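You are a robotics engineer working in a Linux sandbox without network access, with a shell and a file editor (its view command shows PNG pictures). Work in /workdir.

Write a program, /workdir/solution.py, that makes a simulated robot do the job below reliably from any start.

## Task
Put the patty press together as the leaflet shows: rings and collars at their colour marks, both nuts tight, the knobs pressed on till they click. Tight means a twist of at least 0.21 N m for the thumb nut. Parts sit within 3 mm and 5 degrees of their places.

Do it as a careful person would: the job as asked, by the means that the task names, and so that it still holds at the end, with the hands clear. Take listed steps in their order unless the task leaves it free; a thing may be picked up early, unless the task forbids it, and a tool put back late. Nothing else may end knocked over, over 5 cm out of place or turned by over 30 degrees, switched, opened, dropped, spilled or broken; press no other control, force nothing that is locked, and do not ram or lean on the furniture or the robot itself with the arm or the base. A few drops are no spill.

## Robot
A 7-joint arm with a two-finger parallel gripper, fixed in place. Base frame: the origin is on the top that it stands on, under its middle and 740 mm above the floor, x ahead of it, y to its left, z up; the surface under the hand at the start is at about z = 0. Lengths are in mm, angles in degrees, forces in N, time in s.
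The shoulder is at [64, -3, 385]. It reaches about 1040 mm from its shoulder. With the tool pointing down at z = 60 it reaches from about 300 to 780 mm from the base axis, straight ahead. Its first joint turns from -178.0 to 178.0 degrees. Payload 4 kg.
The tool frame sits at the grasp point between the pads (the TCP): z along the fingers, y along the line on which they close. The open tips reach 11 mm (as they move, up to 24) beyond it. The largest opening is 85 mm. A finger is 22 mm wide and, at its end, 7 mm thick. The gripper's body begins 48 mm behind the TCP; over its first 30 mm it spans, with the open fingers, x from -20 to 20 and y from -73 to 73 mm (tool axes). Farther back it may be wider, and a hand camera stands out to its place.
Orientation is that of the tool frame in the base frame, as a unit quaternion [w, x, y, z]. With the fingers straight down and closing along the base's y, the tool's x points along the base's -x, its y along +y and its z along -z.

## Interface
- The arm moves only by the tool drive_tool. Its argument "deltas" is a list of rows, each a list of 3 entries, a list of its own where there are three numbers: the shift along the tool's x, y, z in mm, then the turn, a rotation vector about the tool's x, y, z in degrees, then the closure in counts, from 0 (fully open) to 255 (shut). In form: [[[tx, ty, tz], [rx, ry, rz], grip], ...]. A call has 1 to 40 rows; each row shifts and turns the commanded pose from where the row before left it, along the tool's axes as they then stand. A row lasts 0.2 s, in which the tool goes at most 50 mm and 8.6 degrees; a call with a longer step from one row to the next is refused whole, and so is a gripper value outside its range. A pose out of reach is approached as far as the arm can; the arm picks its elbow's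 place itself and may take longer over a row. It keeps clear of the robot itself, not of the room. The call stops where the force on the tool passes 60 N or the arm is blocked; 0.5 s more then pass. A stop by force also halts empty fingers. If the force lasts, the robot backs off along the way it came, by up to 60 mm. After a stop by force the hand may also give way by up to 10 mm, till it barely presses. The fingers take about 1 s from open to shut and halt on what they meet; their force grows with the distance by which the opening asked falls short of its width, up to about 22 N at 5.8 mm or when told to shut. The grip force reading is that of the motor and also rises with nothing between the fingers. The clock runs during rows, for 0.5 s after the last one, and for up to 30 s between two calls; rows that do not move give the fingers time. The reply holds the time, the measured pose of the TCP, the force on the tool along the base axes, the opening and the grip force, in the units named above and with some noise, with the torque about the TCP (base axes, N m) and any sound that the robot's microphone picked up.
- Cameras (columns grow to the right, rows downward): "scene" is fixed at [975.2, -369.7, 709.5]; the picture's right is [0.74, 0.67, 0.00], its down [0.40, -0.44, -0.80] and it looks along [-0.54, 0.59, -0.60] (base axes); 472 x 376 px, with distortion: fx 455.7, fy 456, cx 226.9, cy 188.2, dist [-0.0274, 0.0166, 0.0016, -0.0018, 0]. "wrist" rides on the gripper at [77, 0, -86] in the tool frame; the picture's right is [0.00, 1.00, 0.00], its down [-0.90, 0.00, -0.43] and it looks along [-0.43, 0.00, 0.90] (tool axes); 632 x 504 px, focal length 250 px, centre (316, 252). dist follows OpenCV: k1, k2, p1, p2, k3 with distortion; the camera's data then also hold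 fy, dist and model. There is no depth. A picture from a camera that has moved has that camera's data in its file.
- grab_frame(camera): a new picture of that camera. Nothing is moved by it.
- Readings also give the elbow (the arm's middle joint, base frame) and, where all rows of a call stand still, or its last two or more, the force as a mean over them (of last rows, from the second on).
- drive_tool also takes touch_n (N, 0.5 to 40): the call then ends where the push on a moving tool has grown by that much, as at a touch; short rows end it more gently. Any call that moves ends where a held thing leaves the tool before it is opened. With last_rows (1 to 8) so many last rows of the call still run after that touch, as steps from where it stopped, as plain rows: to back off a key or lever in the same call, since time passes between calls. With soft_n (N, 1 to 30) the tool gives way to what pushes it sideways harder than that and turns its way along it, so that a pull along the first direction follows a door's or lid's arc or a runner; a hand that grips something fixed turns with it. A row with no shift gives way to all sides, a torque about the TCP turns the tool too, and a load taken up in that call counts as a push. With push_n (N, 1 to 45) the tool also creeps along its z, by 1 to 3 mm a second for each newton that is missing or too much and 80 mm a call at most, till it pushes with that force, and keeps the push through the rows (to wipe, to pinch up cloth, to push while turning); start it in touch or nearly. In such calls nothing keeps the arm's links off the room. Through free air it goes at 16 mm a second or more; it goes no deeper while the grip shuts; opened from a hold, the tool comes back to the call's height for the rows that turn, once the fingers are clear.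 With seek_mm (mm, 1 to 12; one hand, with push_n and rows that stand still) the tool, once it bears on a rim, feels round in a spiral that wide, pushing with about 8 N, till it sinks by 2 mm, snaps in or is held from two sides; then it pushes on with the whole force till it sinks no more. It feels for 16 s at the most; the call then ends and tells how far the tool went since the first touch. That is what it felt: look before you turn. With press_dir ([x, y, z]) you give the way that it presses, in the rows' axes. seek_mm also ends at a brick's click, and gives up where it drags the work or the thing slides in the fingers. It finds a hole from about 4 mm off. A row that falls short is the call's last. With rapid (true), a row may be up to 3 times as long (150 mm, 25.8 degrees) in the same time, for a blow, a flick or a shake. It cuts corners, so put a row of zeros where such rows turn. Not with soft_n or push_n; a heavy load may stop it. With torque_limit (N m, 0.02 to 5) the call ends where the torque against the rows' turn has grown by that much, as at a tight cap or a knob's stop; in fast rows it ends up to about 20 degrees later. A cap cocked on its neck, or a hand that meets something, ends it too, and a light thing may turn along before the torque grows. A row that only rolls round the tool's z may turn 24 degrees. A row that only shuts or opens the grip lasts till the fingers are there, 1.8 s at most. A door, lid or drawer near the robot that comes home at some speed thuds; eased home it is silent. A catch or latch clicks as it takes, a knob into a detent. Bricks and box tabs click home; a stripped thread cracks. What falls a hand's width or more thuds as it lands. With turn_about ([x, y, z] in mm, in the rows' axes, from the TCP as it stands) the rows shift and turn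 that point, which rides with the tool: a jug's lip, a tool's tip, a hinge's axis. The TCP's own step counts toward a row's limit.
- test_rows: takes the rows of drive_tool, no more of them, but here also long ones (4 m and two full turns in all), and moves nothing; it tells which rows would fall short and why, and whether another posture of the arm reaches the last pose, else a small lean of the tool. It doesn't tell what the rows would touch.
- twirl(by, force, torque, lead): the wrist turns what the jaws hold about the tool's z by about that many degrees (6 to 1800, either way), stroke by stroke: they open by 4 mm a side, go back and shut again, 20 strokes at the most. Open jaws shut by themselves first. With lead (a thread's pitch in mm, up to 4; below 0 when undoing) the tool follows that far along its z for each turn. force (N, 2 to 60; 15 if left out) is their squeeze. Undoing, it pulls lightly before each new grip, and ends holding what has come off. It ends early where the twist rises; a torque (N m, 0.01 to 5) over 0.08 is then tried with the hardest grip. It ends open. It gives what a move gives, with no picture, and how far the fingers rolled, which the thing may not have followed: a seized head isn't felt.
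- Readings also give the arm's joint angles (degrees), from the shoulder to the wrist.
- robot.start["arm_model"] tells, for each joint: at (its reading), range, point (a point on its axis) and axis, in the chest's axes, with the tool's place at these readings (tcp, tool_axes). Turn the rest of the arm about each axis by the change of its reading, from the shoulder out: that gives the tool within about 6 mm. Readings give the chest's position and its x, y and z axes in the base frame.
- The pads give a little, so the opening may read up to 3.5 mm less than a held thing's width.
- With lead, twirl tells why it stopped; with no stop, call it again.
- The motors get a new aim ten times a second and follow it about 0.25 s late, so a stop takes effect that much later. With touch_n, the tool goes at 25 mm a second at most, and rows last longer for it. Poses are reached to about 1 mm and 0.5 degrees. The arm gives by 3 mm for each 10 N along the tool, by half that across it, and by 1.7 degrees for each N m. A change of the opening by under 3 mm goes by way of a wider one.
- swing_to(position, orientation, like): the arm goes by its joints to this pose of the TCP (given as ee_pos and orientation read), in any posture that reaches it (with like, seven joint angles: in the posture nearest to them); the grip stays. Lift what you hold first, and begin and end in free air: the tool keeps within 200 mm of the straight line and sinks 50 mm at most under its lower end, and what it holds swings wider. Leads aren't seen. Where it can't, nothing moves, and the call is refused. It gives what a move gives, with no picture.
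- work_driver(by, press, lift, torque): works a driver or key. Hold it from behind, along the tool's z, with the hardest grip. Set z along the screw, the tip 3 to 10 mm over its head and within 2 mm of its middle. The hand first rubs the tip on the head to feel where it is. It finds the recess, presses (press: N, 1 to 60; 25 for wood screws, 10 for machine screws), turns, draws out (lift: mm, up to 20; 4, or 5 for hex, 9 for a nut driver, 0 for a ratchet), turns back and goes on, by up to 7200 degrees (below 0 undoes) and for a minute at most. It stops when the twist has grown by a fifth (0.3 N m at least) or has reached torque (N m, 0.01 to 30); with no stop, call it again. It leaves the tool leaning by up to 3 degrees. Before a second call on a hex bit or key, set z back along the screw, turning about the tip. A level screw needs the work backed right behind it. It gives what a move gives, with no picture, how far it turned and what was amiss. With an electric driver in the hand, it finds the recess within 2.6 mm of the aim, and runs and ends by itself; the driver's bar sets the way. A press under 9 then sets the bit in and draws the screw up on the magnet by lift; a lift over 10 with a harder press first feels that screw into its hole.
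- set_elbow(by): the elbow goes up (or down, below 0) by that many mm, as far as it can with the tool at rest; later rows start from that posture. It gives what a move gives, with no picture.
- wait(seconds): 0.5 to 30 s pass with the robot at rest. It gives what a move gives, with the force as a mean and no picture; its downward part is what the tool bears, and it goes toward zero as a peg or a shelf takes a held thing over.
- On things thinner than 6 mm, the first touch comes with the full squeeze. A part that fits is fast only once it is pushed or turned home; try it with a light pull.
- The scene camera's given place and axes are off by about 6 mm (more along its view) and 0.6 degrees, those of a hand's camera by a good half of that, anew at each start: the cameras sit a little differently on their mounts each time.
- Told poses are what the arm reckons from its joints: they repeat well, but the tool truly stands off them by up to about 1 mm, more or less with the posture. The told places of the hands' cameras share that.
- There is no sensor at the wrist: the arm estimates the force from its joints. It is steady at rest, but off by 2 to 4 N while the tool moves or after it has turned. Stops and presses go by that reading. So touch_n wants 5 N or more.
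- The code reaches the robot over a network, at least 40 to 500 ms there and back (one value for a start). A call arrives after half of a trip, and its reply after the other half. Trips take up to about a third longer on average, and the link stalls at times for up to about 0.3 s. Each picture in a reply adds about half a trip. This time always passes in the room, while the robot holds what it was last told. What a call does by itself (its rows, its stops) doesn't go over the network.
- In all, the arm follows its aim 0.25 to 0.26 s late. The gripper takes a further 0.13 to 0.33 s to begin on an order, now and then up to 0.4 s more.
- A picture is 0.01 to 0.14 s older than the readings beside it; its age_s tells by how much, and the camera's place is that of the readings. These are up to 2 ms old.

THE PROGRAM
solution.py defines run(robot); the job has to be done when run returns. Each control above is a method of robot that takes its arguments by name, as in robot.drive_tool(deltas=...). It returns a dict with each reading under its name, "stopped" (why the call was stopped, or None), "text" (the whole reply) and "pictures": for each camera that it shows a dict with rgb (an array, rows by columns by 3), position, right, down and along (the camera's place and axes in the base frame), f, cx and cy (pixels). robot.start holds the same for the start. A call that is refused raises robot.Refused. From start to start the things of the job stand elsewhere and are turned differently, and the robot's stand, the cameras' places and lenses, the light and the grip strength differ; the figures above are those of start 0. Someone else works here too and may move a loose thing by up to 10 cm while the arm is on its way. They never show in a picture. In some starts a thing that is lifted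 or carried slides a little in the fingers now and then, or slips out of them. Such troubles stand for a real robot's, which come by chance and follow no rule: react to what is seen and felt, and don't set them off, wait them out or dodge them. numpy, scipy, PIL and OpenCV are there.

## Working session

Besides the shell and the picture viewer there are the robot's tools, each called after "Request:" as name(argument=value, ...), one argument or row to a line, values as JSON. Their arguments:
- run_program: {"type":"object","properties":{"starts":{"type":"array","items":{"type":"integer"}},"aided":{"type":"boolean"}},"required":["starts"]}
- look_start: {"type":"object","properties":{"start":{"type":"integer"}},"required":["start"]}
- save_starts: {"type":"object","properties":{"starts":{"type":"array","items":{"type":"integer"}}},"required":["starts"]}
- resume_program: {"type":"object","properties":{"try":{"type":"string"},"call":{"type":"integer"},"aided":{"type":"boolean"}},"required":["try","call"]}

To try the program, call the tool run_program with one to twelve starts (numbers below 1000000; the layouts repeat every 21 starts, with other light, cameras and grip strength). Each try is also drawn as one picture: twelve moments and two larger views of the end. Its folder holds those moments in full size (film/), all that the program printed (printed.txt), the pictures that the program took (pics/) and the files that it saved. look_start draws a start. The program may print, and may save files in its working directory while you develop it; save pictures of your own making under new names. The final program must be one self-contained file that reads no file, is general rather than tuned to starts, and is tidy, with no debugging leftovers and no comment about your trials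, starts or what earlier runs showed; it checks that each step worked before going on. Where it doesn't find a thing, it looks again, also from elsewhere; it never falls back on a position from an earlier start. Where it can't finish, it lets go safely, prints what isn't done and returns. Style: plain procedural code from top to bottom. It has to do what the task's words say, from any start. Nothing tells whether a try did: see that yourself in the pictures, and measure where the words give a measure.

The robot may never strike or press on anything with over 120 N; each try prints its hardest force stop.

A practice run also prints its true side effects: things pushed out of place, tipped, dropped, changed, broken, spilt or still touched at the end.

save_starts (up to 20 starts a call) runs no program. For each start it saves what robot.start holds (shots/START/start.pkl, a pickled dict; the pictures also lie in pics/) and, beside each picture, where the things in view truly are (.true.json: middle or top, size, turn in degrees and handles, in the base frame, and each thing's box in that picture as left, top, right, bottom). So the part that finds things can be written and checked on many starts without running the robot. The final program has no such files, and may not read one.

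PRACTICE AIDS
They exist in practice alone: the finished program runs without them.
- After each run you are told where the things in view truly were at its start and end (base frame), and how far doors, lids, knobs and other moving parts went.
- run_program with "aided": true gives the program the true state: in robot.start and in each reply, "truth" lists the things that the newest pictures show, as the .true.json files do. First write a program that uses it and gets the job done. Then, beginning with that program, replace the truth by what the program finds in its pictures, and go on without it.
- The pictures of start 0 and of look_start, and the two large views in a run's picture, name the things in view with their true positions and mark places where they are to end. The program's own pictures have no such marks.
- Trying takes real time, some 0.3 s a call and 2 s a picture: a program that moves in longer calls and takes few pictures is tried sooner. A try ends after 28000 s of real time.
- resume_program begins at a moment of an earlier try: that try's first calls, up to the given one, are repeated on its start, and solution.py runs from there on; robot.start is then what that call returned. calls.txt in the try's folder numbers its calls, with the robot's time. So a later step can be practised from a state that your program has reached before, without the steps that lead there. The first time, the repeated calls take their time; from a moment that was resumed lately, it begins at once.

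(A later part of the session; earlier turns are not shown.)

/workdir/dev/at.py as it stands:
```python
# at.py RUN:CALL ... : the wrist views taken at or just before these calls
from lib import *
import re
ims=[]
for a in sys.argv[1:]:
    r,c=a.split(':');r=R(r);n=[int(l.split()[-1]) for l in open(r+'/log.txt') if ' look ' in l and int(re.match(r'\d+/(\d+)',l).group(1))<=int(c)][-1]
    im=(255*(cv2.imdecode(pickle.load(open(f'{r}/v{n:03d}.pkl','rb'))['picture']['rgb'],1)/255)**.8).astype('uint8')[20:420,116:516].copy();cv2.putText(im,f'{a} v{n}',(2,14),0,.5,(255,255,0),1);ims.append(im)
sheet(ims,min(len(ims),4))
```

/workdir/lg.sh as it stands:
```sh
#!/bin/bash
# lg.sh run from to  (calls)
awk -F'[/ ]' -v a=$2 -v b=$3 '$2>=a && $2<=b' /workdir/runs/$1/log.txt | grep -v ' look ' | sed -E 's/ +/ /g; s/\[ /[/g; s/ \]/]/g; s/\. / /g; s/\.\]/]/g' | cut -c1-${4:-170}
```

Request:
run_program(
  starts=[317,326,327,328,329,330,331,332,333,334,335,339],
  aided=true,
)

```text
start 317: the program ran to its end; ended at 932 s after 463 calls; force stops 0; side effects: none; picture: runs/034_start317/film.png
truly, at the start (base frame, mm): press base middle [488.0, 14.0, 49.0], turned -45.0 degrees; mould disc middle [138.0, 383.0, 6.0], turned -67.0 degrees; red mould ring middle [341.0, 16.0, 16.0], turned 29.0 degrees; press plunger middle [221.0, 377.0, 47.0], turned 96.0 degrees; red stem collar middle [591.0, -266.0, 15.0], turned -18.0 degrees; mould disc middle [352.0, 298.0, 14.0], turned -45.0 degrees; yellow mould ring middle [190.0, 263.0, 24.0], turned -45.0 degrees; press plunger middle [297.0, 119.0, 50.0], turned -112.0 degrees; yellow stem collar middle [584.0, -327.0, 15.0], turned -111.0 degrees; mould disc middle [350.0, -129.0, 6.0], turned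 -51.0 degrees; green mould ring middle [351.0, 191.0, 24.0], turned -126.0 degrees; press plunger middle [260.0, 290.0, 50.0], turned -122.0 degrees; green stem collar middle [465.0, -184.0, 7.0], turned -156.0 degrees; spacer sleeve middle [466.0, -262.0, 29.0], turned -28.0 degrees; spacer sleeve middle [651.0, -28.0, 29.0], turned 33.0 degrees; press bridge middle [742.0, -283.0, 25.0], turned 45.0 degrees
truly, at the end (base frame, mm): press base middle [488.0, 14.0, 49.0], turned -45.0 degrees; red mould ring middle [440.0, 63.0, 30.0], turned 12.0 degrees; press plunger middle [536.0, -33.0, 67.0], turned 88.0 degrees; red stem collar middle [440.0, 63.0, 89.0], turned -26.0 degrees; yellow mould ring middle [489.0, 14.0, 30.0], turned -106.0 degrees; press plunger middle [489.0, 15.0, 67.0], turned -160.0 degrees; yellow stem collar middle [488.0, 15.0, 89.0], turned -92.0 degrees; green mould ring middle [536.0, -34.0, 30.0], turned -141.0 degrees; press plunger middle [440.0, 63.0, 67.0], turned 153.0 degrees; green stem collar middle [536.0, -34.0, 89.0], turned -147.0 degrees; spacer sleeve middle [573.0, -71.0, 43.0], turned 26.0 degrees; spacer sleeve middle [403.0, 99.0, 43.0], turned 86.0 degrees; press bridge middle [489.0, 14.0, 77.0], turned 135.0 degrees; plunger knob middle [489.0, 15.0, 111.0], turned -29.0 degrees; plunger knob middle [440.0, 63.0, 111.0], turned 18.0 degrees; plunger knob middle [536.0, -33.0, 111.0], turned -99.0 degrees
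The press is put together.
20 fitted; cpu 124 rss 345 | search16@51; pickfail collar@350; search0@355

start 326: the program ran to its end; ended at 1040 s after 460 calls; force stops 0; side effects: none; picture: runs/034_start326/film.png
truly, at the start (base frame, mm): press base middle [339.0, 369.0, 49.0], turned -5.0 degrees; mould disc middle [196.0, 87.0, 6.0], turned -4.0 degrees; red mould ring middle [139.0, 274.0, 24.0], turned -166.0 degrees; press plunger middle [-119.0, 389.0, 46.0], turned -171.0 degrees; red stem collar middle [586.0, 161.0, 11.0], turned 175.0 degrees; mould disc middle [235.0, 217.0, 6.0], turned -36.0 degrees; yellow mould ring middle [-58.0, 257.0, 24.0], turned 179.0 degrees; press plunger middle [-177.0, 294.0, 42.0], turned 158.0 degrees; yellow stem collar middle [662.0, 186.0, 15.0], turned -113.0 degrees; mould disc middle [399.0, 136.0, 6.0], turned 103.0 degrees; green mould ring middle [30.0, 320.0, 24.0], turned 110.0 degrees; press plunger middle [338.0, 212.0, 42.0], turned -88.0 degrees; green stem collar middle [543.0, 186.0, 15.0], turned 90.0 degrees; spacer sleeve middle [391.0, 224.0, 29.0], turned -95.0 degrees; spacer sleeve middle [533.0, 531.0, 29.0], turned 3.0 degrees; press bridge middle [725.0, 325.0, 25.0], turned 90.0 degrees
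truly, at the end (base frame, mm): press base middle [339.0, 369.0, 49.0], turned -5.0 degrees; red mould ring middle [271.0, 376.0, 30.0], turned 156.0 degrees; press plunger middle [408.0, 365.0, 67.0], turned 121.0 degrees; red stem collar middle [270.0, 375.0, 89.0], turned -65.0 degrees; yellow mould ring middle [339.0, 371.0, 30.0], turned 121.0 degrees; press plunger middle [339.0, 370.0, 67.0], turned 54.0 degrees; yellow stem collar middle [339.0, 370.0, 89.0], turned -118.0 degrees; green mould ring middle [408.0, 364.0, 30.0], turned 40.0 degrees; press plunger middle [271.0, 376.0, 67.0], turned -50.0 degrees; green stem collar middle [408.0, 365.0, 89.0], turned 93.0 degrees; spacer sleeve middle [220.0, 380.0, 43.0], turned -63.0 degrees; spacer sleeve middle [459.0, 359.0, 43.0], turned 112.0 degrees; press bridge middle [339.0, 370.0, 77.0], turned 176.0 degrees; plunger knob middle [408.0, 365.0, 111.0], turned -17.0 degrees; plunger knob middle [271.0, 376.0, 111.0], turned 12.0 degrees; plunger knob middle [339.0, 370.0, 111.0], turned 4.0 degrees
The press is put together.
20 fitted; cpu 116 rss 327 | search12@43; slid disc [-2.4 -0.   1.3]@90; slid bridge [ 0.1  0.1 -1.1]@244; setdown True@351; search0@356

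start 327: the program ran to its end; ended at 980 s after 529 calls; force stops 0; side effects: none; picture: runs/034_start327/film.png
truly, at the start (base frame, mm): press base middle [105.0, 320.0, 49.0], turned 139.0 degrees; red mould ring middle [-70.0, 439.0, 16.0], turned 12.0 degrees; press plunger middle [-310.0, 73.0, 42.0], turned 179.0 degrees; red stem collar middle [282.0, 525.0, 11.0], turned -164.0 degrees; mould disc middle [-107.0, 295.0, 14.0], turned 163.0 degrees; press plunger middle [-321.0, 327.0, 50.0], turned -171.0 degrees; yellow stem collar middle [286.0, 617.0, 15.0], turned 29.0 degrees; mould disc middle [-1.0, 279.0, 6.0], turned 139.0 degrees; green mould ring middle [-184.0, 249.0, 24.0], turned -25.0 degrees; press plunger middle [-33.0, 524.0, 42.0], turned 61.0 degrees; green stem collar middle [232.0, 479.0, 11.0], turned 140.0 degrees; spacer sleeve middle [47.0, 539.0, 29.0], turned 53.0 degrees; spacer sleeve middle [367.0, 534.0, 29.0], turned 80.0 degrees; press bridge middle [283.0, 742.0, 25.0], turned 135.0 degrees; plunger knob middle [180.0, 536.0, 21.0], turned -25.0 degrees; plunger knob middle [217.0, 626.0, 21.0], turned 45.0 degrees
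truly, at the end (base frame, mm): press base middle [105.0, 320.0, 49.0], turned 139.0 degrees; red mould ring middle [155.0, 276.0, 30.0], turned 6.0 degrees; press plunger middle [53.0, 366.0, 67.0], turned 112.0 degrees; red stem collar middle [155.0, 276.0, 89.0], turned 146.0 degrees; yellow mould ring middle [104.0, 321.0, 30.0], turned 137.0 degrees; press plunger middle [104.0, 321.0, 67.0], turned 174.0 degrees; yellow stem collar middle [104.0, 321.0, 89.0], turned 33.0 degrees; green mould ring middle [53.0, 365.0, 30.0], turned -159.0 degrees; press plunger middle [155.0, 277.0, 67.0], turned -32.0 degrees; green stem collar middle [52.0, 366.0, 89.0], turned -12.0 degrees; spacer sleeve middle [194.0, 241.0, 43.0], turned -17.0 degrees; spacer sleeve middle [14.0, 400.0, 43.0], turned 65.0 degrees; press bridge middle [104.0, 320.0, 77.0], turned -41.0 degrees; plunger knob middle [104.0, 321.0, 111.0], turned 42.0 degrees; plunger knob middle [155.0, 277.0, 111.0], turned 4.0 degrees; plunger knob middle [53.0, 366.0, 111.0], turned 53.0 degrees
The press is put together.
20 fitted; cpu 129 rss 331 | search8@34; insertfail@77; setdown True@83; search2@92; slid plunger [ 0.1 -0.   1.1]@177; setdown True@218; search2@227; nobase@296; nobase@300; nobase@304; retry bridge 15@308; pickfail collar@424

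start 328: the program ran to its end; ended at 839 s after 464 calls; force stops 0; side effects: none; picture: runs/034_start328/film.png
truly, at the start (base frame, mm): press base middle [365.0, 282.0, 49.0], turned -93.0 degrees; mould disc middle [-143.0, 347.0, 6.0], turned -75.0 degrees; red mould ring middle [97.0, 436.0, 24.0], turned 12.0 degrees; red stem collar middle [607.0, 201.0, 15.0], turned -67.0 degrees; mould disc middle [101.0, 356.0, 14.0], turned -4.0 degrees; yellow mould ring middle [-53.0, 342.0, 24.0], turned 141.0 degrees; press plunger middle [-19.0, 442.0, 50.0], turned -70.0 degrees; yellow stem collar middle [658.0, 182.0, 15.0], turned -170.0 degrees; mould disc middle [321.0, 102.0, 6.0], turned 6.0 degrees; green mould ring middle [35.0, 320.0, 24.0], turned 0.0 degrees; press plunger middle [257.0, 244.0, 42.0], turned 138.0 degrees; green stem collar middle [542.0, 189.0, 15.0], turned -137.0 degrees; spacer sleeve middle [812.0, 282.0, 29.0], turned 62.0 degrees; spacer sleeve middle [672.0, 385.0, 37.0], turned -141.0 degrees; press bridge middle [725.0, 325.0, 25.0], turned 90.0 degrees; plunger knob middle [489.0, 251.0, 13.0], turned -40.0 degrees
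truly, at the end (base frame, mm): press base middle [365.0, 282.0, 49.0], turned -93.0 degrees; red mould ring middle [369.0, 349.0, 30.0], turned -14.0 degrees; press plunger middle [362.0, 214.0, 67.0], turned 111.0 degrees; red stem collar middle [369.0, 350.0, 89.0], turned -35.0 degrees; yellow mould ring middle [366.0, 282.0, 30.0], turned 77.0 degrees; press plunger middle [365.0, 282.0, 67.0], turned -117.0 degrees; yellow stem collar middle [365.0, 282.0, 89.0], turned -146.0 degrees; green mould ring middle [361.0, 215.0, 30.0], turned -111.0 degrees; press plunger middle [369.0, 350.0, 67.0], turned 162.0 degrees; green stem collar middle [361.0, 214.0, 89.0], turned 164.0 degrees; spacer sleeve middle [358.0, 163.0, 43.0], turned 140.0 degrees; spacer sleeve middle [371.0, 402.0, 43.0], turned -73.0 degrees; press bridge middle [365.0, 282.0, 77.0], turned 87.0 degrees; plunger knob middle [365.0, 282.0, 111.0], turned -35.0 degrees; plunger knob middle [369.0, 350.0, 111.0], turned 6.0 degrees; plunger knob middle [362.0, 214.0, 111.0], turned -58.0 degrees
The press is put together.
20 fitted; cpu 92 rss 339 | search8@36; notfitted disc@53; travelfail@118; insertfail@118; notfitted ring@120; search2@128; disturbed False 3@134

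start 329: the program ran to its end; ended at 849 s after 449 calls; force stops 0; side effects: none; picture: runs/034_start329/film.png
truly, at the start (base frame, mm): press base middle [339.0, 384.0, 49.0], turned 5.0 degrees; red mould ring middle [126.0, 323.0, 24.0], turned -2.0 degrees; press plunger middle [-180.0, 288.0, 42.0], turned -2.0 degrees; red stem collar middle [575.0, 162.0, 11.0], turned -2.0 degrees; mould disc middle [-60.0, 368.0, 14.0], turned 21.0 degrees; yellow mould ring middle [-31.0, 447.0, 24.0], turned -12.0 degrees; press plunger middle [42.0, 426.0, 50.0], turned -2.0 degrees; yellow stem collar middle [658.0, 195.0, 15.0], turned 169.0 degrees; mould disc middle [230.0, 238.0, 6.0], turned 147.0 degrees; green mould ring middle [39.0, 326.0, 24.0], turned -2.0 degrees; press plunger middle [145.0, 426.0, 50.0], turned 140.0 degrees; green stem collar middle [535.0, 220.0, 15.0], turned 0.0 degrees; spacer sleeve middle [447.0, 177.0, 29.0], turned -121.0 degrees; spacer sleeve middle [460.0, 225.0, 29.0], turned 146.0 degrees; press bridge middle [725.0, 325.0, 25.0], turned 90.0 degrees; plunger knob middle [513.0, 279.0, 21.0], turned 45.0 degrees
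truly, at the end (base frame, mm): press base middle [339.0, 384.0, 49.0], turned 5.0 degrees; red mould ring middle [271.0, 379.0, 30.0], turned -13.0 degrees; press plunger middle [407.0, 390.0, 67.0], turned -141.0 degrees; red stem collar middle [272.0, 380.0, 89.0], turned 62.0 degrees; yellow mould ring middle [338.0, 384.0, 30.0], turned -101.0 degrees; press plunger middle [339.0, 385.0, 67.0], turned -33.0 degrees; yellow stem collar middle [339.0, 385.0, 89.0], turned -168.0 degrees; green mould ring middle [407.0, 390.0, 30.0], turned -85.0 degrees; press plunger middle [272.0, 380.0, 67.0], turned 99.0 degrees; green stem collar middle [407.0, 391.0, 89.0], turned 14.0 degrees; spacer sleeve middle [219.0, 374.0, 43.0], turned -55.0 degrees; spacer sleeve middle [459.0, 395.0, 43.0], turned 60.0 degrees; press bridge middle [339.0, 385.0, 77.0], turned -175.0 degrees; plunger knob middle [339.0, 385.0, 111.0], turned 51.0 degrees; plunger knob middle [272.0, 380.0, 111.0], turned 50.0 degrees; plunger knob middle [407.0, 390.0, 111.0], turned -70.0 degrees
The press is put together.
20 fitted; cpu 63 rss 282 | search4@26; setdown True@340; search0@345

start 330: the program ran to its end; ended at 923 s after 457 calls; force stops 0; side effects: none; picture: runs/034_start330/film.png
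truly, at the start (base frame, mm): press base middle [235.0, 305.0, 49.0], turned 0.0 degrees; mould disc middle [-278.0, 184.0, 6.0], turned -66.0 degrees; red mould ring middle [53.0, 296.0, 24.0], turned 100.0 degrees; press plunger middle [-267.0, 381.0, 42.0], turned -107.0 degrees; red stem collar middle [518.0, 161.0, 15.0], turned -33.0 degrees; mould disc middle [-141.0, 356.0, 14.0], turned 91.0 degrees; yellow mould ring middle [-152.0, 270.0, 24.0], turned 0.0 degrees; press plunger middle [-46.0, 395.0, 50.0], turned -123.0 degrees; yellow stem collar middle [559.0, 148.0, 15.0], turned 8.0 degrees; mould disc middle [319.0, 142.0, 6.0], turned -40.0 degrees; green mould ring middle [-33.0, 284.0, 24.0], turned -89.0 degrees; press plunger middle [192.0, 203.0, 42.0], turned -11.0 degrees; green stem collar middle [417.0, 203.0, 15.0], turned -24.0 degrees; spacer sleeve middle [249.0, 390.0, 29.0], turned -21.0 degrees; spacer sleeve middle [545.0, 345.0, 37.0], turned -151.0 degrees; press bridge middle [618.0, 282.0, 25.0], turned 90.0 degrees
truly, at the end (base frame, mm): press base middle [235.0, 305.0, 49.0], turned 0.0 degrees; red mould ring middle [168.0, 306.0, 30.0], turned 83.0 degrees; press plunger middle [303.0, 306.0, 67.0], turned 144.0 degrees; red stem collar middle [168.0, 305.0, 89.0], turned 66.0 degrees; yellow mould ring middle [235.0, 306.0, 30.0], turned -98.0 degrees; press plunger middle [167.0, 305.0, 67.0], turned 152.0 degrees; yellow stem collar middle [235.0, 305.0, 89.0], turned 88.0 degrees; green mould ring middle [304.0, 306.0, 30.0], turned -155.0 degrees; press plunger middle [235.0, 306.0, 67.0], turned -25.0 degrees; green stem collar middle [303.0, 305.0, 89.0], turned 14.0 degrees; spacer sleeve middle [355.0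, 306.0, 43.0], turned -115.0 degrees; spacer sleeve middle [115.0, 305.0, 43.0], turned -133.0 degrees; press bridge middle [235.0, 305.0, 77.0], turned 180.0 degrees; plunger knob middle [235.0, 306.0, 111.0], turned -35.0 degrees; plunger knob middle [167.0, 305.0, 111.0], turned 0.0 degrees; plunger knob middle [303.0, 306.0, 111.0], turned -122.0 degrees
The press is put together.
20 fitted; cpu 80 rss 315 | search4@26; pickfail disc@68; search0@73; nomove@341; search0@346; pickfail collar@365; pickfail collar@369

start 331: the program ran to its end; ended at 1195 s after 549 calls; force stops 0; side effects: none; picture: runs/034_start331/film.png
truly, at the start (base frame, mm): press base middle [220.0, 374.0, 49.0], turned -2.0 degrees; mould disc middle [-152.0, 225.0, 14.0], turned 0.0 degrees; red mould ring middle [22.0, 320.0, 24.0], turned 0.0 degrees; press plunger middle [-211.0, 446.0, 47.0], turned -42.0 degrees; red stem collar middle [493.0, 220.0, 15.0], turned 0.0 degrees; mould disc middle [142.0, 221.0, 6.0], turned -16.0 degrees; yellow mould ring middle [-84.0, 425.0, 24.0], turned 5.0 degrees; press plunger middle [-249.0, 263.0, 42.0], turned -77.0 degrees; yellow stem collar middle [569.0, 213.0, 15.0], turned 53.0 degrees; mould disc middle [23.0, 433.0, 14.0], turned -145.0 degrees; green mould ring middle [-65.0, 320.0, 24.0], turned 0.0 degrees; press plunger middle [-162.0, 295.0, 50.0], turned -44.0 degrees; green stem collar middle [325.0, 252.0, 7.0], turned 70.0 degrees; spacer sleeve middle [252.0, 160.0, 29.0], turned -74.0 degrees; spacer sleeve middle [414.0, 260.0, 37.0], turned -90.0 degrees; press bridge middle [625.0, 325.0, 25.0], turned 90.0 degrees
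truly, at the end (base frame, mm): press base middle [220.0, 374.0, 49.0], turned -2.0 degrees; red mould ring middle [153.0, 377.0, 30.0], turned -21.0 degrees; press plunger middle [289.0, 371.0, 67.0], turned 155.0 degrees; red stem collar middle [153.0, 377.0, 89.0], turned 89.0 degrees; yellow mould ring middle [221.0, 374.0, 30.0], turned -90.0 degrees; press plunger middle [221.0, 374.0, 67.0], turned -151.0 degrees; yellow stem collar middle [220.0, 374.0, 89.0], turned 69.0 degrees; green mould ring middle [288.0, 371.0, 30.0], turned -73.0 degrees; press plunger middle [153.0, 377.0, 67.0], turned -136.0 degrees; green stem collar middle [289.0, 372.0, 89.0], turned 95.0 degrees; spacer sleeve middle [341.0, 370.0, 43.0], turned -111.0 degrees; spacer sleeve middle [100.0, 378.0, 43.0], turned -29.0 degrees; press bridge middle [221.0, 374.0, 77.0], turned -2.0 degrees; plunger knob middle [153.0, 377.0, 111.0], turned 129.0 degrees; plunger knob middle [289.0, 371.0, 111.0], turned 25.0 degrees; plunger knob middle [221.0, 374.0, 111.0], turned -98.0 degrees
The press is put together.
20 fitted; cpu 111 rss 336 | search8@34; travelfail@61; insertfail@61; search0@66; travelfail@96; setdown False@96; notfitted disc@98; search0@102; bump@109; pickfail disc@109; search0@114; setdown False@125; setdown False@125; setdown False@125; setdown False@125; setdown False@125; setdown True@131; search0@136; setdown True@151; search0@156; travelfail@185; insertfail@185; notfitted ring@188; search0@192

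start 332: the program ran to its end; ended at 948 s after 480 calls; force stops 0; side effects: none; picture: runs/034_start332/film.png
truly, at the start (base frame, mm): press base middle [332.0, 382.0, 49.0], turned -4.0 degrees; mould disc middle [183.0, 128.0, 6.0], turned 39.0 degrees; red mould ring middle [138.0, 305.0, 24.0], turned 116.0 degrees; press plunger middle [-119.0, 455.0, 46.0], turned 68.0 degrees; red stem collar middle [577.0, 198.0, 15.0], turned -52.0 degrees; mould disc middle [380.0, 150.0, 6.0], turned -57.0 degrees; yellow mould ring middle [-114.0, 312.0, 21.0], turned -168.0 degrees; press plunger middle [16.0, 424.0, 50.0], turned 100.0 degrees; yellow stem collar middle [640.0, 195.0, 15.0], turned 170.0 degrees; mould disc middle [264.0, 187.0, 6.0], turned 61.0 degrees; green mould ring middle [35.0, 320.0, 24.0], turned 0.0 degrees; press plunger middle [127.0, 394.0, 50.0], turned 86.0 degrees; green stem collar middle [465.0, 175.0, 7.0], turned -162.0 degrees; spacer sleeve middle [367.0, 228.0, 29.0], turned -161.0 degrees; spacer sleeve middle [661.0, 367.0, 37.0], turned -67.0 degrees; press bridge middle [725.0, 325.0, 25.0], turned 90.0 degrees
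truly, at the end (base frame, mm): press base middle [332.0, 382.0, 49.0], turned -4.0 degrees; red mould ring middle [264.0, 387.0, 30.0], turned 128.0 degrees; press plunger middle [400.0, 378.0, 67.0], turned -37.0 degrees; red stem collar middle [264.0, 387.0, 89.0], turned -30.0 degrees; yellow mould ring middle [332.0, 382.0, 30.0], turned 139.0 degrees; press plunger middle [333.0, 383.0, 67.0], turned 15.0 degrees; yellow stem collar middle [333.0, 382.0, 89.0], turned 174.0 degrees; green mould ring middle [400.0, 377.0, 30.0], turned -119.0 degrees; press plunger middle [264.0, 388.0, 67.0], turned 46.0 degrees; green stem collar middle [400.0, 378.0, 89.0], turned -120.0 degrees; spacer sleeve middle [213.0, 390.0, 43.0], turned -104.0 degrees; spacer sleeve middle [452.0, 374.0, 43.0], turned -17.0 degrees; press bridge middle [333.0, 382.0, 77.0], turned 176.0 degrees; plunger knob middle [264.0, 388.0, 111.0], turned 59.0 degrees; plunger knob middle [333.0, 383.0, 111.0], turned -41.0 degrees; plunger knob middle [400.0, 378.0, 111.0], turned -179.0 degrees
The press is put together.
20 fitted; cpu 119 rss 314 | search4@26; pickfail ring@101; search0@106; bump@255; pickfail nut@255; search0@261; nomove@348; search0@353; nomove@353; nomove@353; nomove@353; nomove@353; setdown True@366; search0@371; nomove@371; search0@376

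start 333: the program ran to its end; ended at 931 s after 497 calls; force stops 0; side effects: none; picture: runs/034_start333/film.png
truly, at the start (base frame, mm): press base middle [335.0, 355.0, 49.0], turned 0.0 degrees; mould disc middle [223.0, 225.0, 6.0], turned 48.0 degrees; red mould ring middle [122.0, 320.0, 24.0], turned 0.0 degrees; press plunger middle [-86.0, 441.0, 50.0], turned 162.0 degrees; red stem collar middle [574.0, 245.0, 15.0], turned 126.0 degrees; mould disc middle [278.0, 112.0, 6.0], turned -178.0 degrees; yellow mould ring middle [-170.0, 362.0, 16.0], turned 21.0 degrees; press plunger middle [42.0, 436.0, 50.0], turned 137.0 degrees; yellow stem collar middle [631.0, 194.0, 15.0], turned -94.0 degrees; mould disc middle [361.0, 225.0, 6.0], turned -104.0 degrees; green mould ring middle [-17.0, 330.0, 24.0], turned -13.0 degrees; press plunger middle [146.0, 443.0, 50.0], turned 70.0 degrees; green stem collar middle [541.0, 201.0, 15.0], turned 78.0 degrees; spacer sleeve middle [549.0, 550.0, 29.0], turned -101.0 degrees; spacer sleeve middle [479.0, 375.0, 21.0], turned 33.0 degrees; press bridge middle [725.0, 325.0, 25.0], turned 90.0 degrees
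truly, at the end (base frame, mm): press base middle [335.0, 355.0, 49.0], turned 0.0 degrees; red mould ring middle [267.0, 355.0, 30.0], turned -2.0 degrees; press plunger middle [404.0, 356.0, 67.0], turned 72.0 degrees; red stem collar middle [267.0, 355.0, 89.0], turned -180.0 degrees; yellow mould ring middle [335.0, 355.0, 30.0], turned -15.0 degrees; press plunger middle [335.0, 356.0, 67.0], turned 101.0 degrees; yellow stem collar middle [335.0, 356.0, 89.0], turned -30.0 degrees; green mould ring middle [404.0, 356.0, 30.0], turned -75.0 degrees; press plunger middle [267.0, 355.0, 67.0], turned 23.0 degrees; green stem collar middle [404.0, 356.0, 89.0], turned 97.0 degrees; spacer sleeve middle [456.0, 355.0, 43.0], turned -10.0 degrees; spacer sleeve middle [214.0, 355.0, 43.0], turned 29.0 degrees; press bridge middle [335.0, 355.0, 77.0], turned 180.0 degrees; plunger knob middle [404.0, 356.0, 111.0], turned -148.0 degrees; plunger knob middle [267.0, 355.0, 111.0], turned 64.0 degrees; plunger knob middle [335.0, 356.0, 111.0], turned -15.0 degrees
The press is put together.
20 fitted; cpu 79 rss 330 | search8@34; setdown True@208; search0@213; setdown True@457; search0@462; nosnap@483

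start 334: the program ran to its end; ended at 1253 s after 599 calls; force stops 0; side effects: pr collar0 on the floor; picture: runs/034_start334/film.png
truly, at the start (base frame, mm): press base middle [403.0, 133.0, 49.0], turned -87.0 degrees; mould disc middle [-172.0, 449.0, 6.0], turned -67.0 degrees; red mould ring middle [237.0, 332.0, 16.0], turned -26.0 degrees; press plunger middle [-151.0, 262.0, 42.0], turned -22.0 degrees; red stem collar middle [606.0, 159.0, 11.0], turned 173.0 degrees; mould disc middle [-48.0, 437.0, 14.0], turned -168.0 degrees; yellow mould ring middle [-52.0, 320.0, 24.0], turned 0.0 degrees; press plunger middle [42.0, 394.0, 50.0], turned 70.0 degrees; yellow stem collar middle [649.0, 216.0, 15.0], turned -3.0 degrees; mould disc middle [113.0, 374.0, 14.0], turned -83.0 degrees; green mould ring middle [35.0, 320.0, 24.0], turned 0.0 degrees; press plunger middle [252.0, 216.0, 42.0], turned 158.0 degrees; green stem collar middle [568.0, 172.0, 12.0], turned 5.0 degrees; spacer sleeve middle [801.0, 350.0, 29.0], turned 82.0 degrees; spacer sleeve middle [805.0, 395.0, 10.0], turned -93.0 degrees; press bridge middle [728.0, 317.0, 25.0], turned 87.0 degrees
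truly, at the end (base frame, mm): press base middle [403.0, 133.0, 49.0], turned -87.0 degrees; red mould ring middle [399.0, 201.0, 30.0], turned -88.0 degrees; press plunger middle [408.0, 63.0, 67.0], turned -117.0 degrees; yellow mould ring middle [404.0, 131.0, 30.0], turned -162.0 degrees; press plunger middle [404.0, 132.0, 67.0], turned 2.0 degrees; yellow stem collar middle [649.0, 216.0, 15.0], turned -3.0 degrees; green mould ring middle [407.0, 64.0, 30.0], turned -96.0 degrees; press plunger middle [399.0, 200.0, 67.0], turned 153.0 degrees; green stem collar middle [568.0, 172.0, 12.0], turned 5.0 degrees; spacer sleeve middle [396.0, 253.0, 43.0], turned 157.0 degrees; spacer sleeve middle [410.0, 13.0, 43.0], turned -39.0 degrees; press bridge middle [404.0, 132.0, 77.0], turned 93.0 degrees; plunger knob middle [537.0, 291.0, 21.0], turned -3.0 degrees; plunger knob middle [598.0, 288.0, 21.0], turned -3.0 degrees; plunger knob middle [653.0, 265.0, 21.0], turned 115.0 degrees; thumb nut middle [410.0, 13.0, 90.0], turned 38.0 degrees
Not done: no red collar was found. Still to be fitted: collar, collar, collar, knob, knob, knob
14 fitted; cpu 144 rss 449 | search8@36; nobase@204; nobase@210; slid sleeve [-0.6 -0.1  0.9]@222; setdown True@225; search0@230; setdown True@365; search16@405; pickfail collar@408; search16['collar']@445; search8@476; pickfail collar@478; search16['collar']@515; search32['collar']@597

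start 335: the program ran to its end; ended at 907 s after 469 calls; force stops 0; side effects: none; picture: runs/034_start335/film.png
truly, at the start (base frame, mm): press base middle [335.0, 305.0, 49.0], turned 0.0 degrees; mould disc middle [153.0, 379.0, 14.0], turned -54.0 degrees; red mould ring middle [122.0, 270.0, 24.0], turned 0.0 degrees; press plunger middle [-34.0, 346.0, 50.0], turned -163.0 degrees; red stem collar middle [587.0, 148.0, 15.0], turned 179.0 degrees; mould disc middle [314.0, 68.0, 6.0], turned 52.0 degrees; yellow mould ring middle [-173.0, 289.0, 16.0], turned -148.0 degrees; press plunger middle [47.0, 390.0, 50.0], turned -24.0 degrees; yellow stem collar middle [654.0, 144.0, 15.0], turned 118.0 degrees; mould disc middle [372.0, 168.0, 6.0], turned 80.0 degrees; green mould ring middle [16.0, 273.0, 24.0], turned -93.0 degrees; press plunger middle [226.0, 153.0, 42.0], turned -35.0 degrees; green stem collar middle [492.0, 127.0, 7.0], turned 115.0 degrees; spacer sleeve middle [827.0, 233.0, 29.0], turned -110.0 degrees; spacer sleeve middle [529.0, 456.0, 29.0], turned 94.0 degrees; press bridge middle [725.0, 275.0, 25.0], turned 90.0 degrees
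truly, at the end (base frame, mm): press base middle [335.0, 305.0, 49.0], turned 0.0 degrees; red mould ring middle [267.0, 305.0, 30.0], turned -34.0 degrees; press plunger middle [334.0, 305.0, 67.0], turned 134.0 degrees; red stem collar middle [266.0, 305.0, 89.0], turned -164.0 degrees; yellow mould ring middle [335.0, 305.0, 30.0], turned 26.0 degrees; press plunger middle [266.0, 305.0, 67.0], turned -97.0 degrees; yellow stem collar middle [335.0, 305.0, 89.0], turned 147.0 degrees; green mould ring middle [404.0, 305.0, 30.0], turned 158.0 degrees; press plunger middle [403.0, 305.0, 67.0], turned 6.0 degrees; green stem collar middle [403.0, 306.0, 89.0], turned 168.0 degrees; spacer sleeve middle [455.0, 305.0, 43.0], turned -100.0 degrees; spacer sleeve middle [215.0, 306.0, 43.0], turned -140.0 degrees; press bridge middle [335.0, 304.0, 77.0], turned -180.0 degrees; plunger knob middle [266.0, 305.0, 111.0], turned 95.0 degrees; plunger knob middle [334.0, 305.0, 111.0], turned 51.0 degrees; plunger knob middle [403.0, 305.0, 111.0], turned -17.0 degrees
The press is put together.
20 fitted; cpu 99 rss 350 | search12@43; pickfail disc@47; search0@52; pickfail disc@60; search0@66; insertfail@77; nobase@249

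start 339: the program ran to its end; ended at 940 s after 508 calls; force stops 0; side effects: none; picture: runs/034_start339/film.png
truly, at the start (base frame, mm): press base middle [335.0, 355.0, 49.0], turned 0.0 degrees; mould disc middle [346.0, 161.0, 6.0], turned -158.0 degrees; red mould ring middle [122.0, 320.0, 24.0], turned 0.0 degrees; red stem collar middle [593.0, 220.0, 15.0], turned 0.0 degrees; yellow mould ring middle [-52.0, 320.0, 24.0], turned 0.0 degrees; yellow stem collar middle [644.0, 245.0, 15.0], turned 155.0 degrees; mould disc middle [252.0, 254.0, 6.0], turned 14.0 degrees; green mould ring middle [35.0, 320.0, 24.0], turned 0.0 degrees; green stem collar middle [497.0, 246.0, 11.0], turned -76.0 degrees; spacer sleeve middle [439.0, 164.0, 29.0], turned 4.0 degrees; spacer sleeve middle [801.0, 168.0, 29.0], turned -48.0 degrees; press bridge middle [725.0, 325.0, 25.0], turned 90.0 degrees; plunger knob middle [509.0, 333.0, 21.0], turned -174.0 degrees; plunger knob middle [566.0, 282.0, 21.0], turned -137.0 degrees; plunger knob middle [671.0, 344.0, 21.0], turned 176.0 degrees; thumb nut middle [484.0, 445.0, 8.0], turned -7.0 degrees
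truly, at the end (base frame, mm): press base middle [335.0, 355.0, 49.0], turned 0.0 degrees; red mould ring middle [267.0, 354.0, 30.0], turned -15.0 degrees; press plunger middle [402.0, 356.0, 67.0], turned -177.0 degrees; red stem collar middle [266.0, 354.0, 89.0], turned 16.0 degrees; yellow mould ring middle [335.0, 355.0, 30.0], turned -126.0 degrees; press plunger middle [334.0, 355.0, 67.0], turned -179.0 degrees; yellow stem collar middle [335.0, 356.0, 89.0], turned 145.0 degrees; green mould ring middle [403.0, 356.0, 30.0], turned -65.0 degrees; press plunger middle [266.0, 354.0, 67.0], turned -62.0 degrees; green stem collar middle [402.0, 356.0, 89.0], turned -120.0 degrees; spacer sleeve middle [215.0, 355.0, 43.0], turned 22.0 degrees; spacer sleeve middle [454.0, 355.0, 43.0], turned -17.0 degrees; press bridge middle [335.0, 355.0, 77.0], turned -180.0 degrees; plunger knob middle [334.0, 355.0, 111.0], turned -165.0 degrees; plunger knob middle [266.0, 354.0, 111.0], turned -89.0 degrees; plunger knob middle [402.0, 356.0, 111.0], turned 141.0 degrees
The press is put together.
20 fitted; cpu 141 rss 378 | search12@47; slid disc [ 0.1 -0.   1.1]@59; travelfail@93; insertfail@93; notfitted disc@95; search10@120; setdown True@357; search0@362; slid collar [-0.1 -0.  -2.7]@414
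```

```bash
cd /workdir; ./lg.sh 034_start334 350 410 150 | grep -v 'undist\|!!' | awk 'NR<22 || !/swing|drive/'; ./lg.sh 034_start334 474 479 150; cd dev; python at.py '034*334:355' '034*334:357' '034*334:359' '034*334:362' '034*334:368' '034*334:370' '034*334:408' '034*334:478'
```

```text
804/350 base True d [-0.5 0.6] 0.02
804/350 fitted True nut [120.5 0.3 82] t0.0 s0.56
804/350 == PUT collar red -68 cpu 74
804/350 pick collar [605.1 151.9 10.8] t90.4 s0.62 cost 48 lean 45 w 22 to [280 310 3] 0.0
809/351 swing [244 118 209] [-10 47 -34 111 3 70 136] dq 1 w 43.7
813/352 swing [604 141 172] [-9 52 -2 90 -56 55 132] dq 1 w 43.7
813/353 sight True collar [607.1 164.8 11] t90.1 s0.71 d [0.2 -0.9 0.3]
816/354 drive [604 140.6 57.1] F [0.4 2.5 2.2] w 33.4 j [-11 142] 
816/355 sight True collar [606.5 165.2 10] t90.1 s0.60 d [-0.6 0.4 -1]
819/356 drive [603.4 140.9 25.7] F [0.1 1 -0.7] w 33.4 j [-11 146] 
820/357 drive [603.6 140.8 26] F [-0.3 1 -1.4] w 21.3 j [-11 146] 
823/359 drive [602.5 141.4 171.5] F [-0.6 0.4 -1.1] w 21.3 j [-10 133] 
826/360 swing [388 46 187] [-8 42 1 101 -19 68 95] dq 0 w 21.3
831/361 swing [412 -159 170] [0 51 1 95 32 72 25] dq 0 w 21.3
831/362 held True collar [5.8 0 28.7] t135.5 s0.64 was 0.64 d [-0 0 0]
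834/363 drive [411.7 -158.8 41.9] F [1.3 -3 -2.6] w 21.3 j [1 19] 
837/364 drive [410.9 -159 17.6] F [-0.8 1 0.3] w 21.3 j [1 18] 
839/365 drive [410.8 -158.8 17.6] F [-0.8 0.7 0.8] w 34.6 j [1 18] thud 
841/366 drive [410.8 -158.9 170.2] F [0.5 0.2 -0.1] w 34.6 j [-0 26] 
843/367 drive [410.8 -158.9 170.1] F [-0.7 0.1 -0.1] w 70.3 j [0 26] 
845/369 drive [382.5 -130.5 169.7] F [-0.2 0.1 0.9] w 70.3 j [3 21] 
902/405 searched [] collar [568.7 175.6 6.4] t33.1 s0.70 collar [949.9 68.5 13.7] t52.4 s0.56
902/405 pick collar [949.9 68.5 13.7] t52.4 s0.56 cost 42 lean 45 w 22 to [280 310 3] 0.0
912/408 sight False collar [947.2 69 14.9] t52.0 s0.14 d [-2.7 0.5 1.1]
1030/475 drive [556.7 63.8 220.2] F [1 2 2.2] w 70.3 j [8 103] 
1030/476 searched [] collar [568.7 175.6 6.4] t33.1 s0.70 collar [927.5 35.3 4.3] t29.6 s0.56
1030/476 !! search8
1030/476 pick collar [927.5 35.3 4.3] t29.6 s0.56 cost 74 lean 65 w 22 to [280 310 3] 0.0
1042/477 swing [923 39 179] [10 73 0 31 27 48 -38] dq 0 w 70.3
1042/478 sight False collar [924 37.9 6.7] t31.0 s0.14 d [-3.5 2.5 2.4]
1042/478 !! pickfail collar
1043/479 drive [922.8 39.3 178.6] F [-1 1.8 1.9] w 70.3 j [9 -39] 
```

View /workdir/pics/a.png

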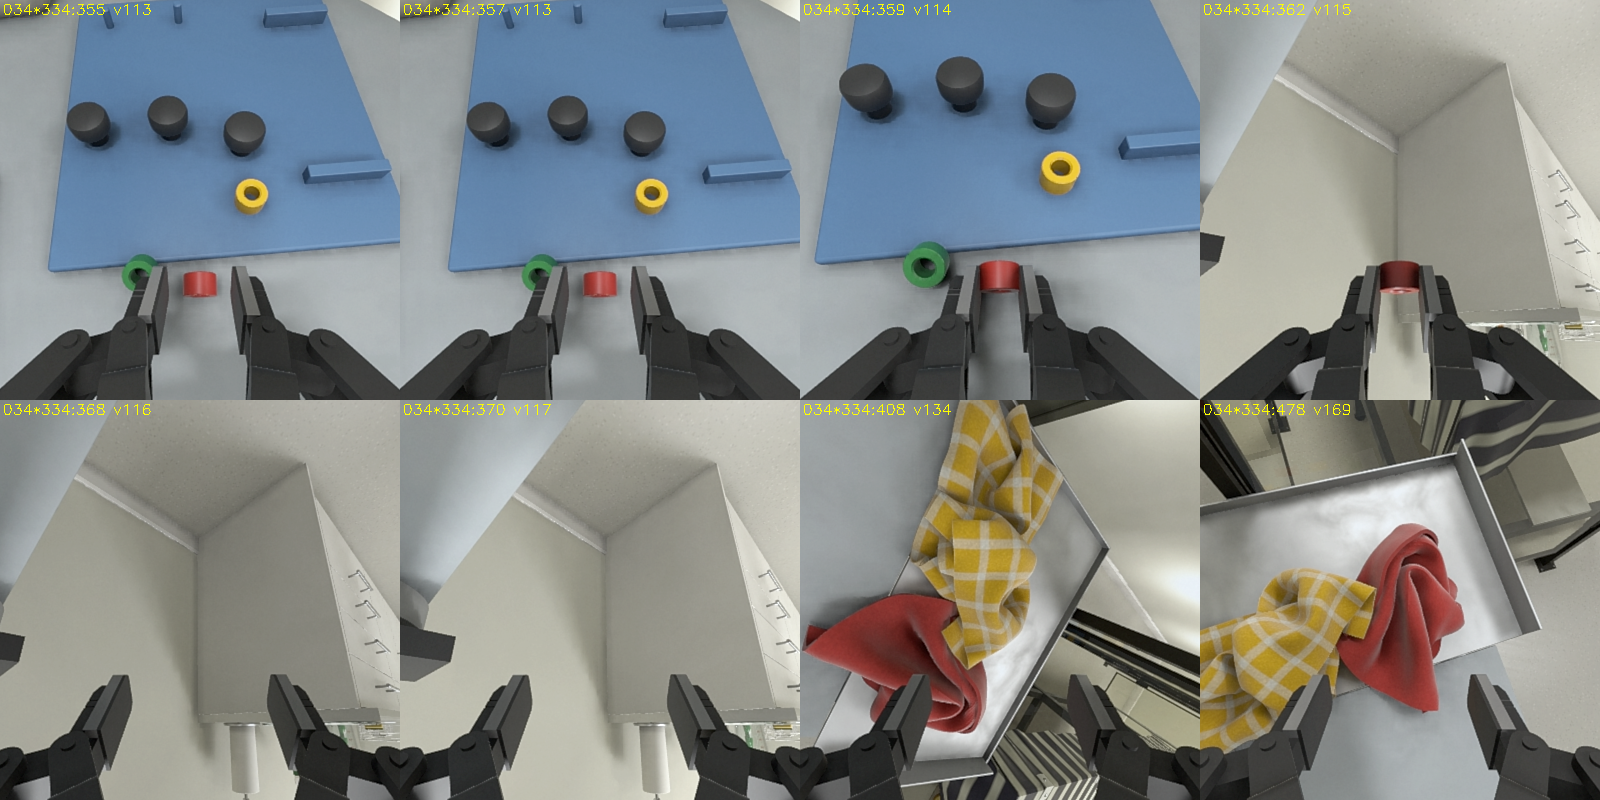

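```bash
cd /workdir && for f in runs/02[5-9]*/log.txt runs/03*/log.txt; do grep -B2 -H '!! setdown True' $f | grep -v '^--' | awk 'NR%3==1' ; done > /tmp/sd.txt; wc -l /tmp/sd.txt; grep -vc stopped /tmp/sd.txt; grep -v stopped /tmp/sd.txt | sed -E 's/ +/ /g' | cut -c1-150
```

```text
73 /tmp/sd.txt
3
runs/031_start262/log.txt-318/166 drive [323.6 157.8 25.5] F [0.9 1.1 2.8] w 45.6 j [31. 1.] 
runs/031_start267/log.txt-671/348 drive [320.9 168.4 69.3] F [ 1.1 -0.6 0. ] w 10.0 j [ 5. 119.] 
runs/034_start334/log.txt-837/364 drive [ 410.9 -159. 17.6] F [-0.8 1. 0.3] w 21.3 j [ 1. 18.] 
```

```bash
cd /workdir && f() { ./lg.sh $1 $2 $3 150 | grep -v 'undist\|swing'; echo; }; f 034_start331 114 131;  f 034_start327 66 83; f 034_start335 70 82; f 034_start332 348 380 | grep -v 'drive\|!!'
```

```text
265/114 searched [] plunger [-197.4 445.5 8.4] t18.3 s0.54 disc [-16.7 486 17] t167.1 s0.72
265/114 !! search0
272/116 base True d [-0.2 0.1] 0.03
272/116 pick disc [-16.7 486 17] t167.1 s0.72 cost 82 lean 125 w 46 to [414.8 100 24.9] 72.0
287/119 sight True disc [-16.5 485.4 16.8] t167.1 s0.67 d [0.1 -0.5 -0.2]
293/120 drive [-24.5 478.1 58] F [-2.3 -0.4 1.1] w 58.0 j [90 -151] 
293/121 sight True disc [-16.9 485.6 16.5] t167.2 s0.68 d [-0.4 0.1 -0.3]
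296/122 drive [-22.9 476.7 29] F [2.3 3.6 0.3] w 58.0 j [90 -153] 
298/123 drive [-22.9 476.6 29.3] F [1.1 1.7 -0.5] w 45.6 j [90 -153] 
301/125 drive [-23.2 476.8 171.7] F [1.5 2.1 -2.4] w 45.6 j [86 -142] 
301/125 !! setdown False
301/125 !! setdown False
301/125 !! setdown False
301/125 !! setdown False
301/125 !! setdown False
311/128 held True disc [-1.1 0.4 16.5] t52.3 s0.59 was 0.59 d [0.4 -0 -0]
313/129 drive [346.8 125.2 51.6] F [1.6 -0.3 -0.4] w 45.6 j [20 -2] 
317/130 drive [347 125.3 34.1] F [-1.1 -0.5 2.4] w 45.6 j [20 -2] stopped in row 12: the force on the tool changed by as much as was ask 
318/131 drive [347 125.3 34] F [-1.3 0.3 1.2] w 58.4 j [20 -2] 
318/131 !! setdown True

150/66 drive [105.9 321 40.3] F [-0.8 -0.1 0.6] w 57.6 j [70 -51] 
152/67 drive [106.2 321.1 166.3] F [1.7 0.4 1.5] w 57.6 j [64 -48] 
152/68 base True d [0 0.7] -0.04
152/68 fitted True disc [-0 0.1 14] t0.0 s0.70
152/68 == PUT disc pale 68 cpu 66
152/68 pick disc [-195.9 123.4 8] t0.0 s0.75 cost 30 lean 15 w 46 to [53.2 365 14] 0.0
160/71 sight True disc [-196.3 122.7 8] t0.0 s0.76 d [-0.4 -0.7 0]
162/72 drive [-196.5 122.5 52.2] F [-0.1 -5.1 9.2] w 57.6 j [97 30] 
162/73 sight True disc [-196.1 122.8 8] t0.0 s0.77 d [0.2 0.1 0]
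164/74 drive [-196 122.4 33] F [-0.1 -0.8 -0.7] w 57.6 j [97 29] 
165/75 drive [-195.7 122.4 33.1] F [-1 0 0.1] w 46.4 j [97 29] 
167/77 drive [-196.2 122.3 170] F [-0.2 -1 -1.6] w 46.4 j [91 41] 
167/77 !! insertfail
167/77 foot [-196.4 122.6 144.9] 0.3
173/80 held True disc [-6.9 0.2 24.1] t165.0 s0.77 was 0.77 d [-0.1 -0 -0]
175/81 drive [149.5 450.4 43.3] F [0.6 4.3 -4.9] w 46.4 j [57 86] 
178/82 drive [149.8 450.2 25.1] F [-1.4 -0.2 -0.6] w 46.4 j [57 86] stopped in row 12: the force on the tool changed by as much as was ask 
179/83 drive [149.7 450.2 25.1] F [-1.2 -0.3 -0.7] w 58.4 j [57 86] 
179/83 !! setdown True

163/70 sight True disc [161.9 370.7 8] t0.0 s0.80 d [-0.2 0 0]
165/71 drive [162.3 370.6 32.9] F [0 -1.5 -0.6] w 57.9 j [74 -65] 
167/72 drive [162.3 370.5 33] F [0 -1.2 -0.7] w 46.1 j [74 -65] 
169/74 drive [162.1 370.2 170.5] F [0.4 -1 -3.4] w 46.1 j [75 -65] 
171/76 held True disc [-0.4 0.3 25] t180.0 s0.77 was 0.77 d [0.1 -0 0]
171/76 base True d [0.3 0.1] -0.10
173/77 drive [267.7 305.2 54.4] F [1.1 -0.7 -1.1] w 0.0 j [55 -46] stopped in row 6: the held thing left the tool; the commanded pose is 
173/77 !! insertfail
173/77 foot [267.3 305 29.4] 0.2
175/78 drive [267.5 304.7 170.9] F [-0.4 1.2 -2.8] w 0.0 j [55 -46] 
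177/79 drive [267.6 304.8 170.4] F [-0.7 1.5 -2.7] w 57.6 j [55 -46] 
177/80 base True d [-0.2 -0.1] 0.01
177/80 fitted True disc [-67.8 -0.1 14] t0.0 s0.66
179/82 base True d [0.2 0.3] 0.03
179/82 fitted True disc [-67.3 0 14] t0.0 s0.73
179/82 == PUT disc pale 0 cpu 75
179/82 pick disc [329.7 216.8 -0] t0.0 s0.78 cost 5 lean 0 w 46 to [335.6 305.2 14] 0.0

720/348 base True d [-0.5 -0.6] 0.10
720/348 fitted True nut [119.8 -0 82] t0.0 s0.59
720/348 == PUT collar red -68 cpu 63
735/353 searched [] collar [640.4 194.5 8] t0.0 s0.79 collar [578.8 194.7 0] t0.0 s0.65
735/353 pick knob [586.5 247.4 8] t0.0 s0.73 cost 1 lean 0 w 30.5 to [350 240 3] 0.0
768/355 sight True knob [586.4 247.5 8] t0.0 s0.67 d [-0 0.1 -0]
770/357 sight True knob [586.9 247.8 8] t0.0 s0.66 d [0.4 0.3 -0]
779/363 held True knob [0.3 -0 34.7] t180.0 s0.58 was 0.58 d [0.3 0 -0]
791/371 searched [] collar [578.8 194.7 0] t0.0 s0.65 knob [350.3 240.3 0] t0.0 s0.67
805/376 searched [] knob [350.3 240.3 0] t0.0 s0.67 collar [576.8 197.6 8] t0.0 s0.71
805/376 pick collar [576.8 197.6 8] t0.0 s0.71 cost 5 lean 0 w 22 to [263.9 385.9 82] 0.0
808/378 sight True collar [577.1 197.2 8] t0.0 s0.69 d [0.3 -0.4 0]
811/380 sight True collar [577.6 197.8 8] t0.0 s0.71 d [0.5 0.6 -0]
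```

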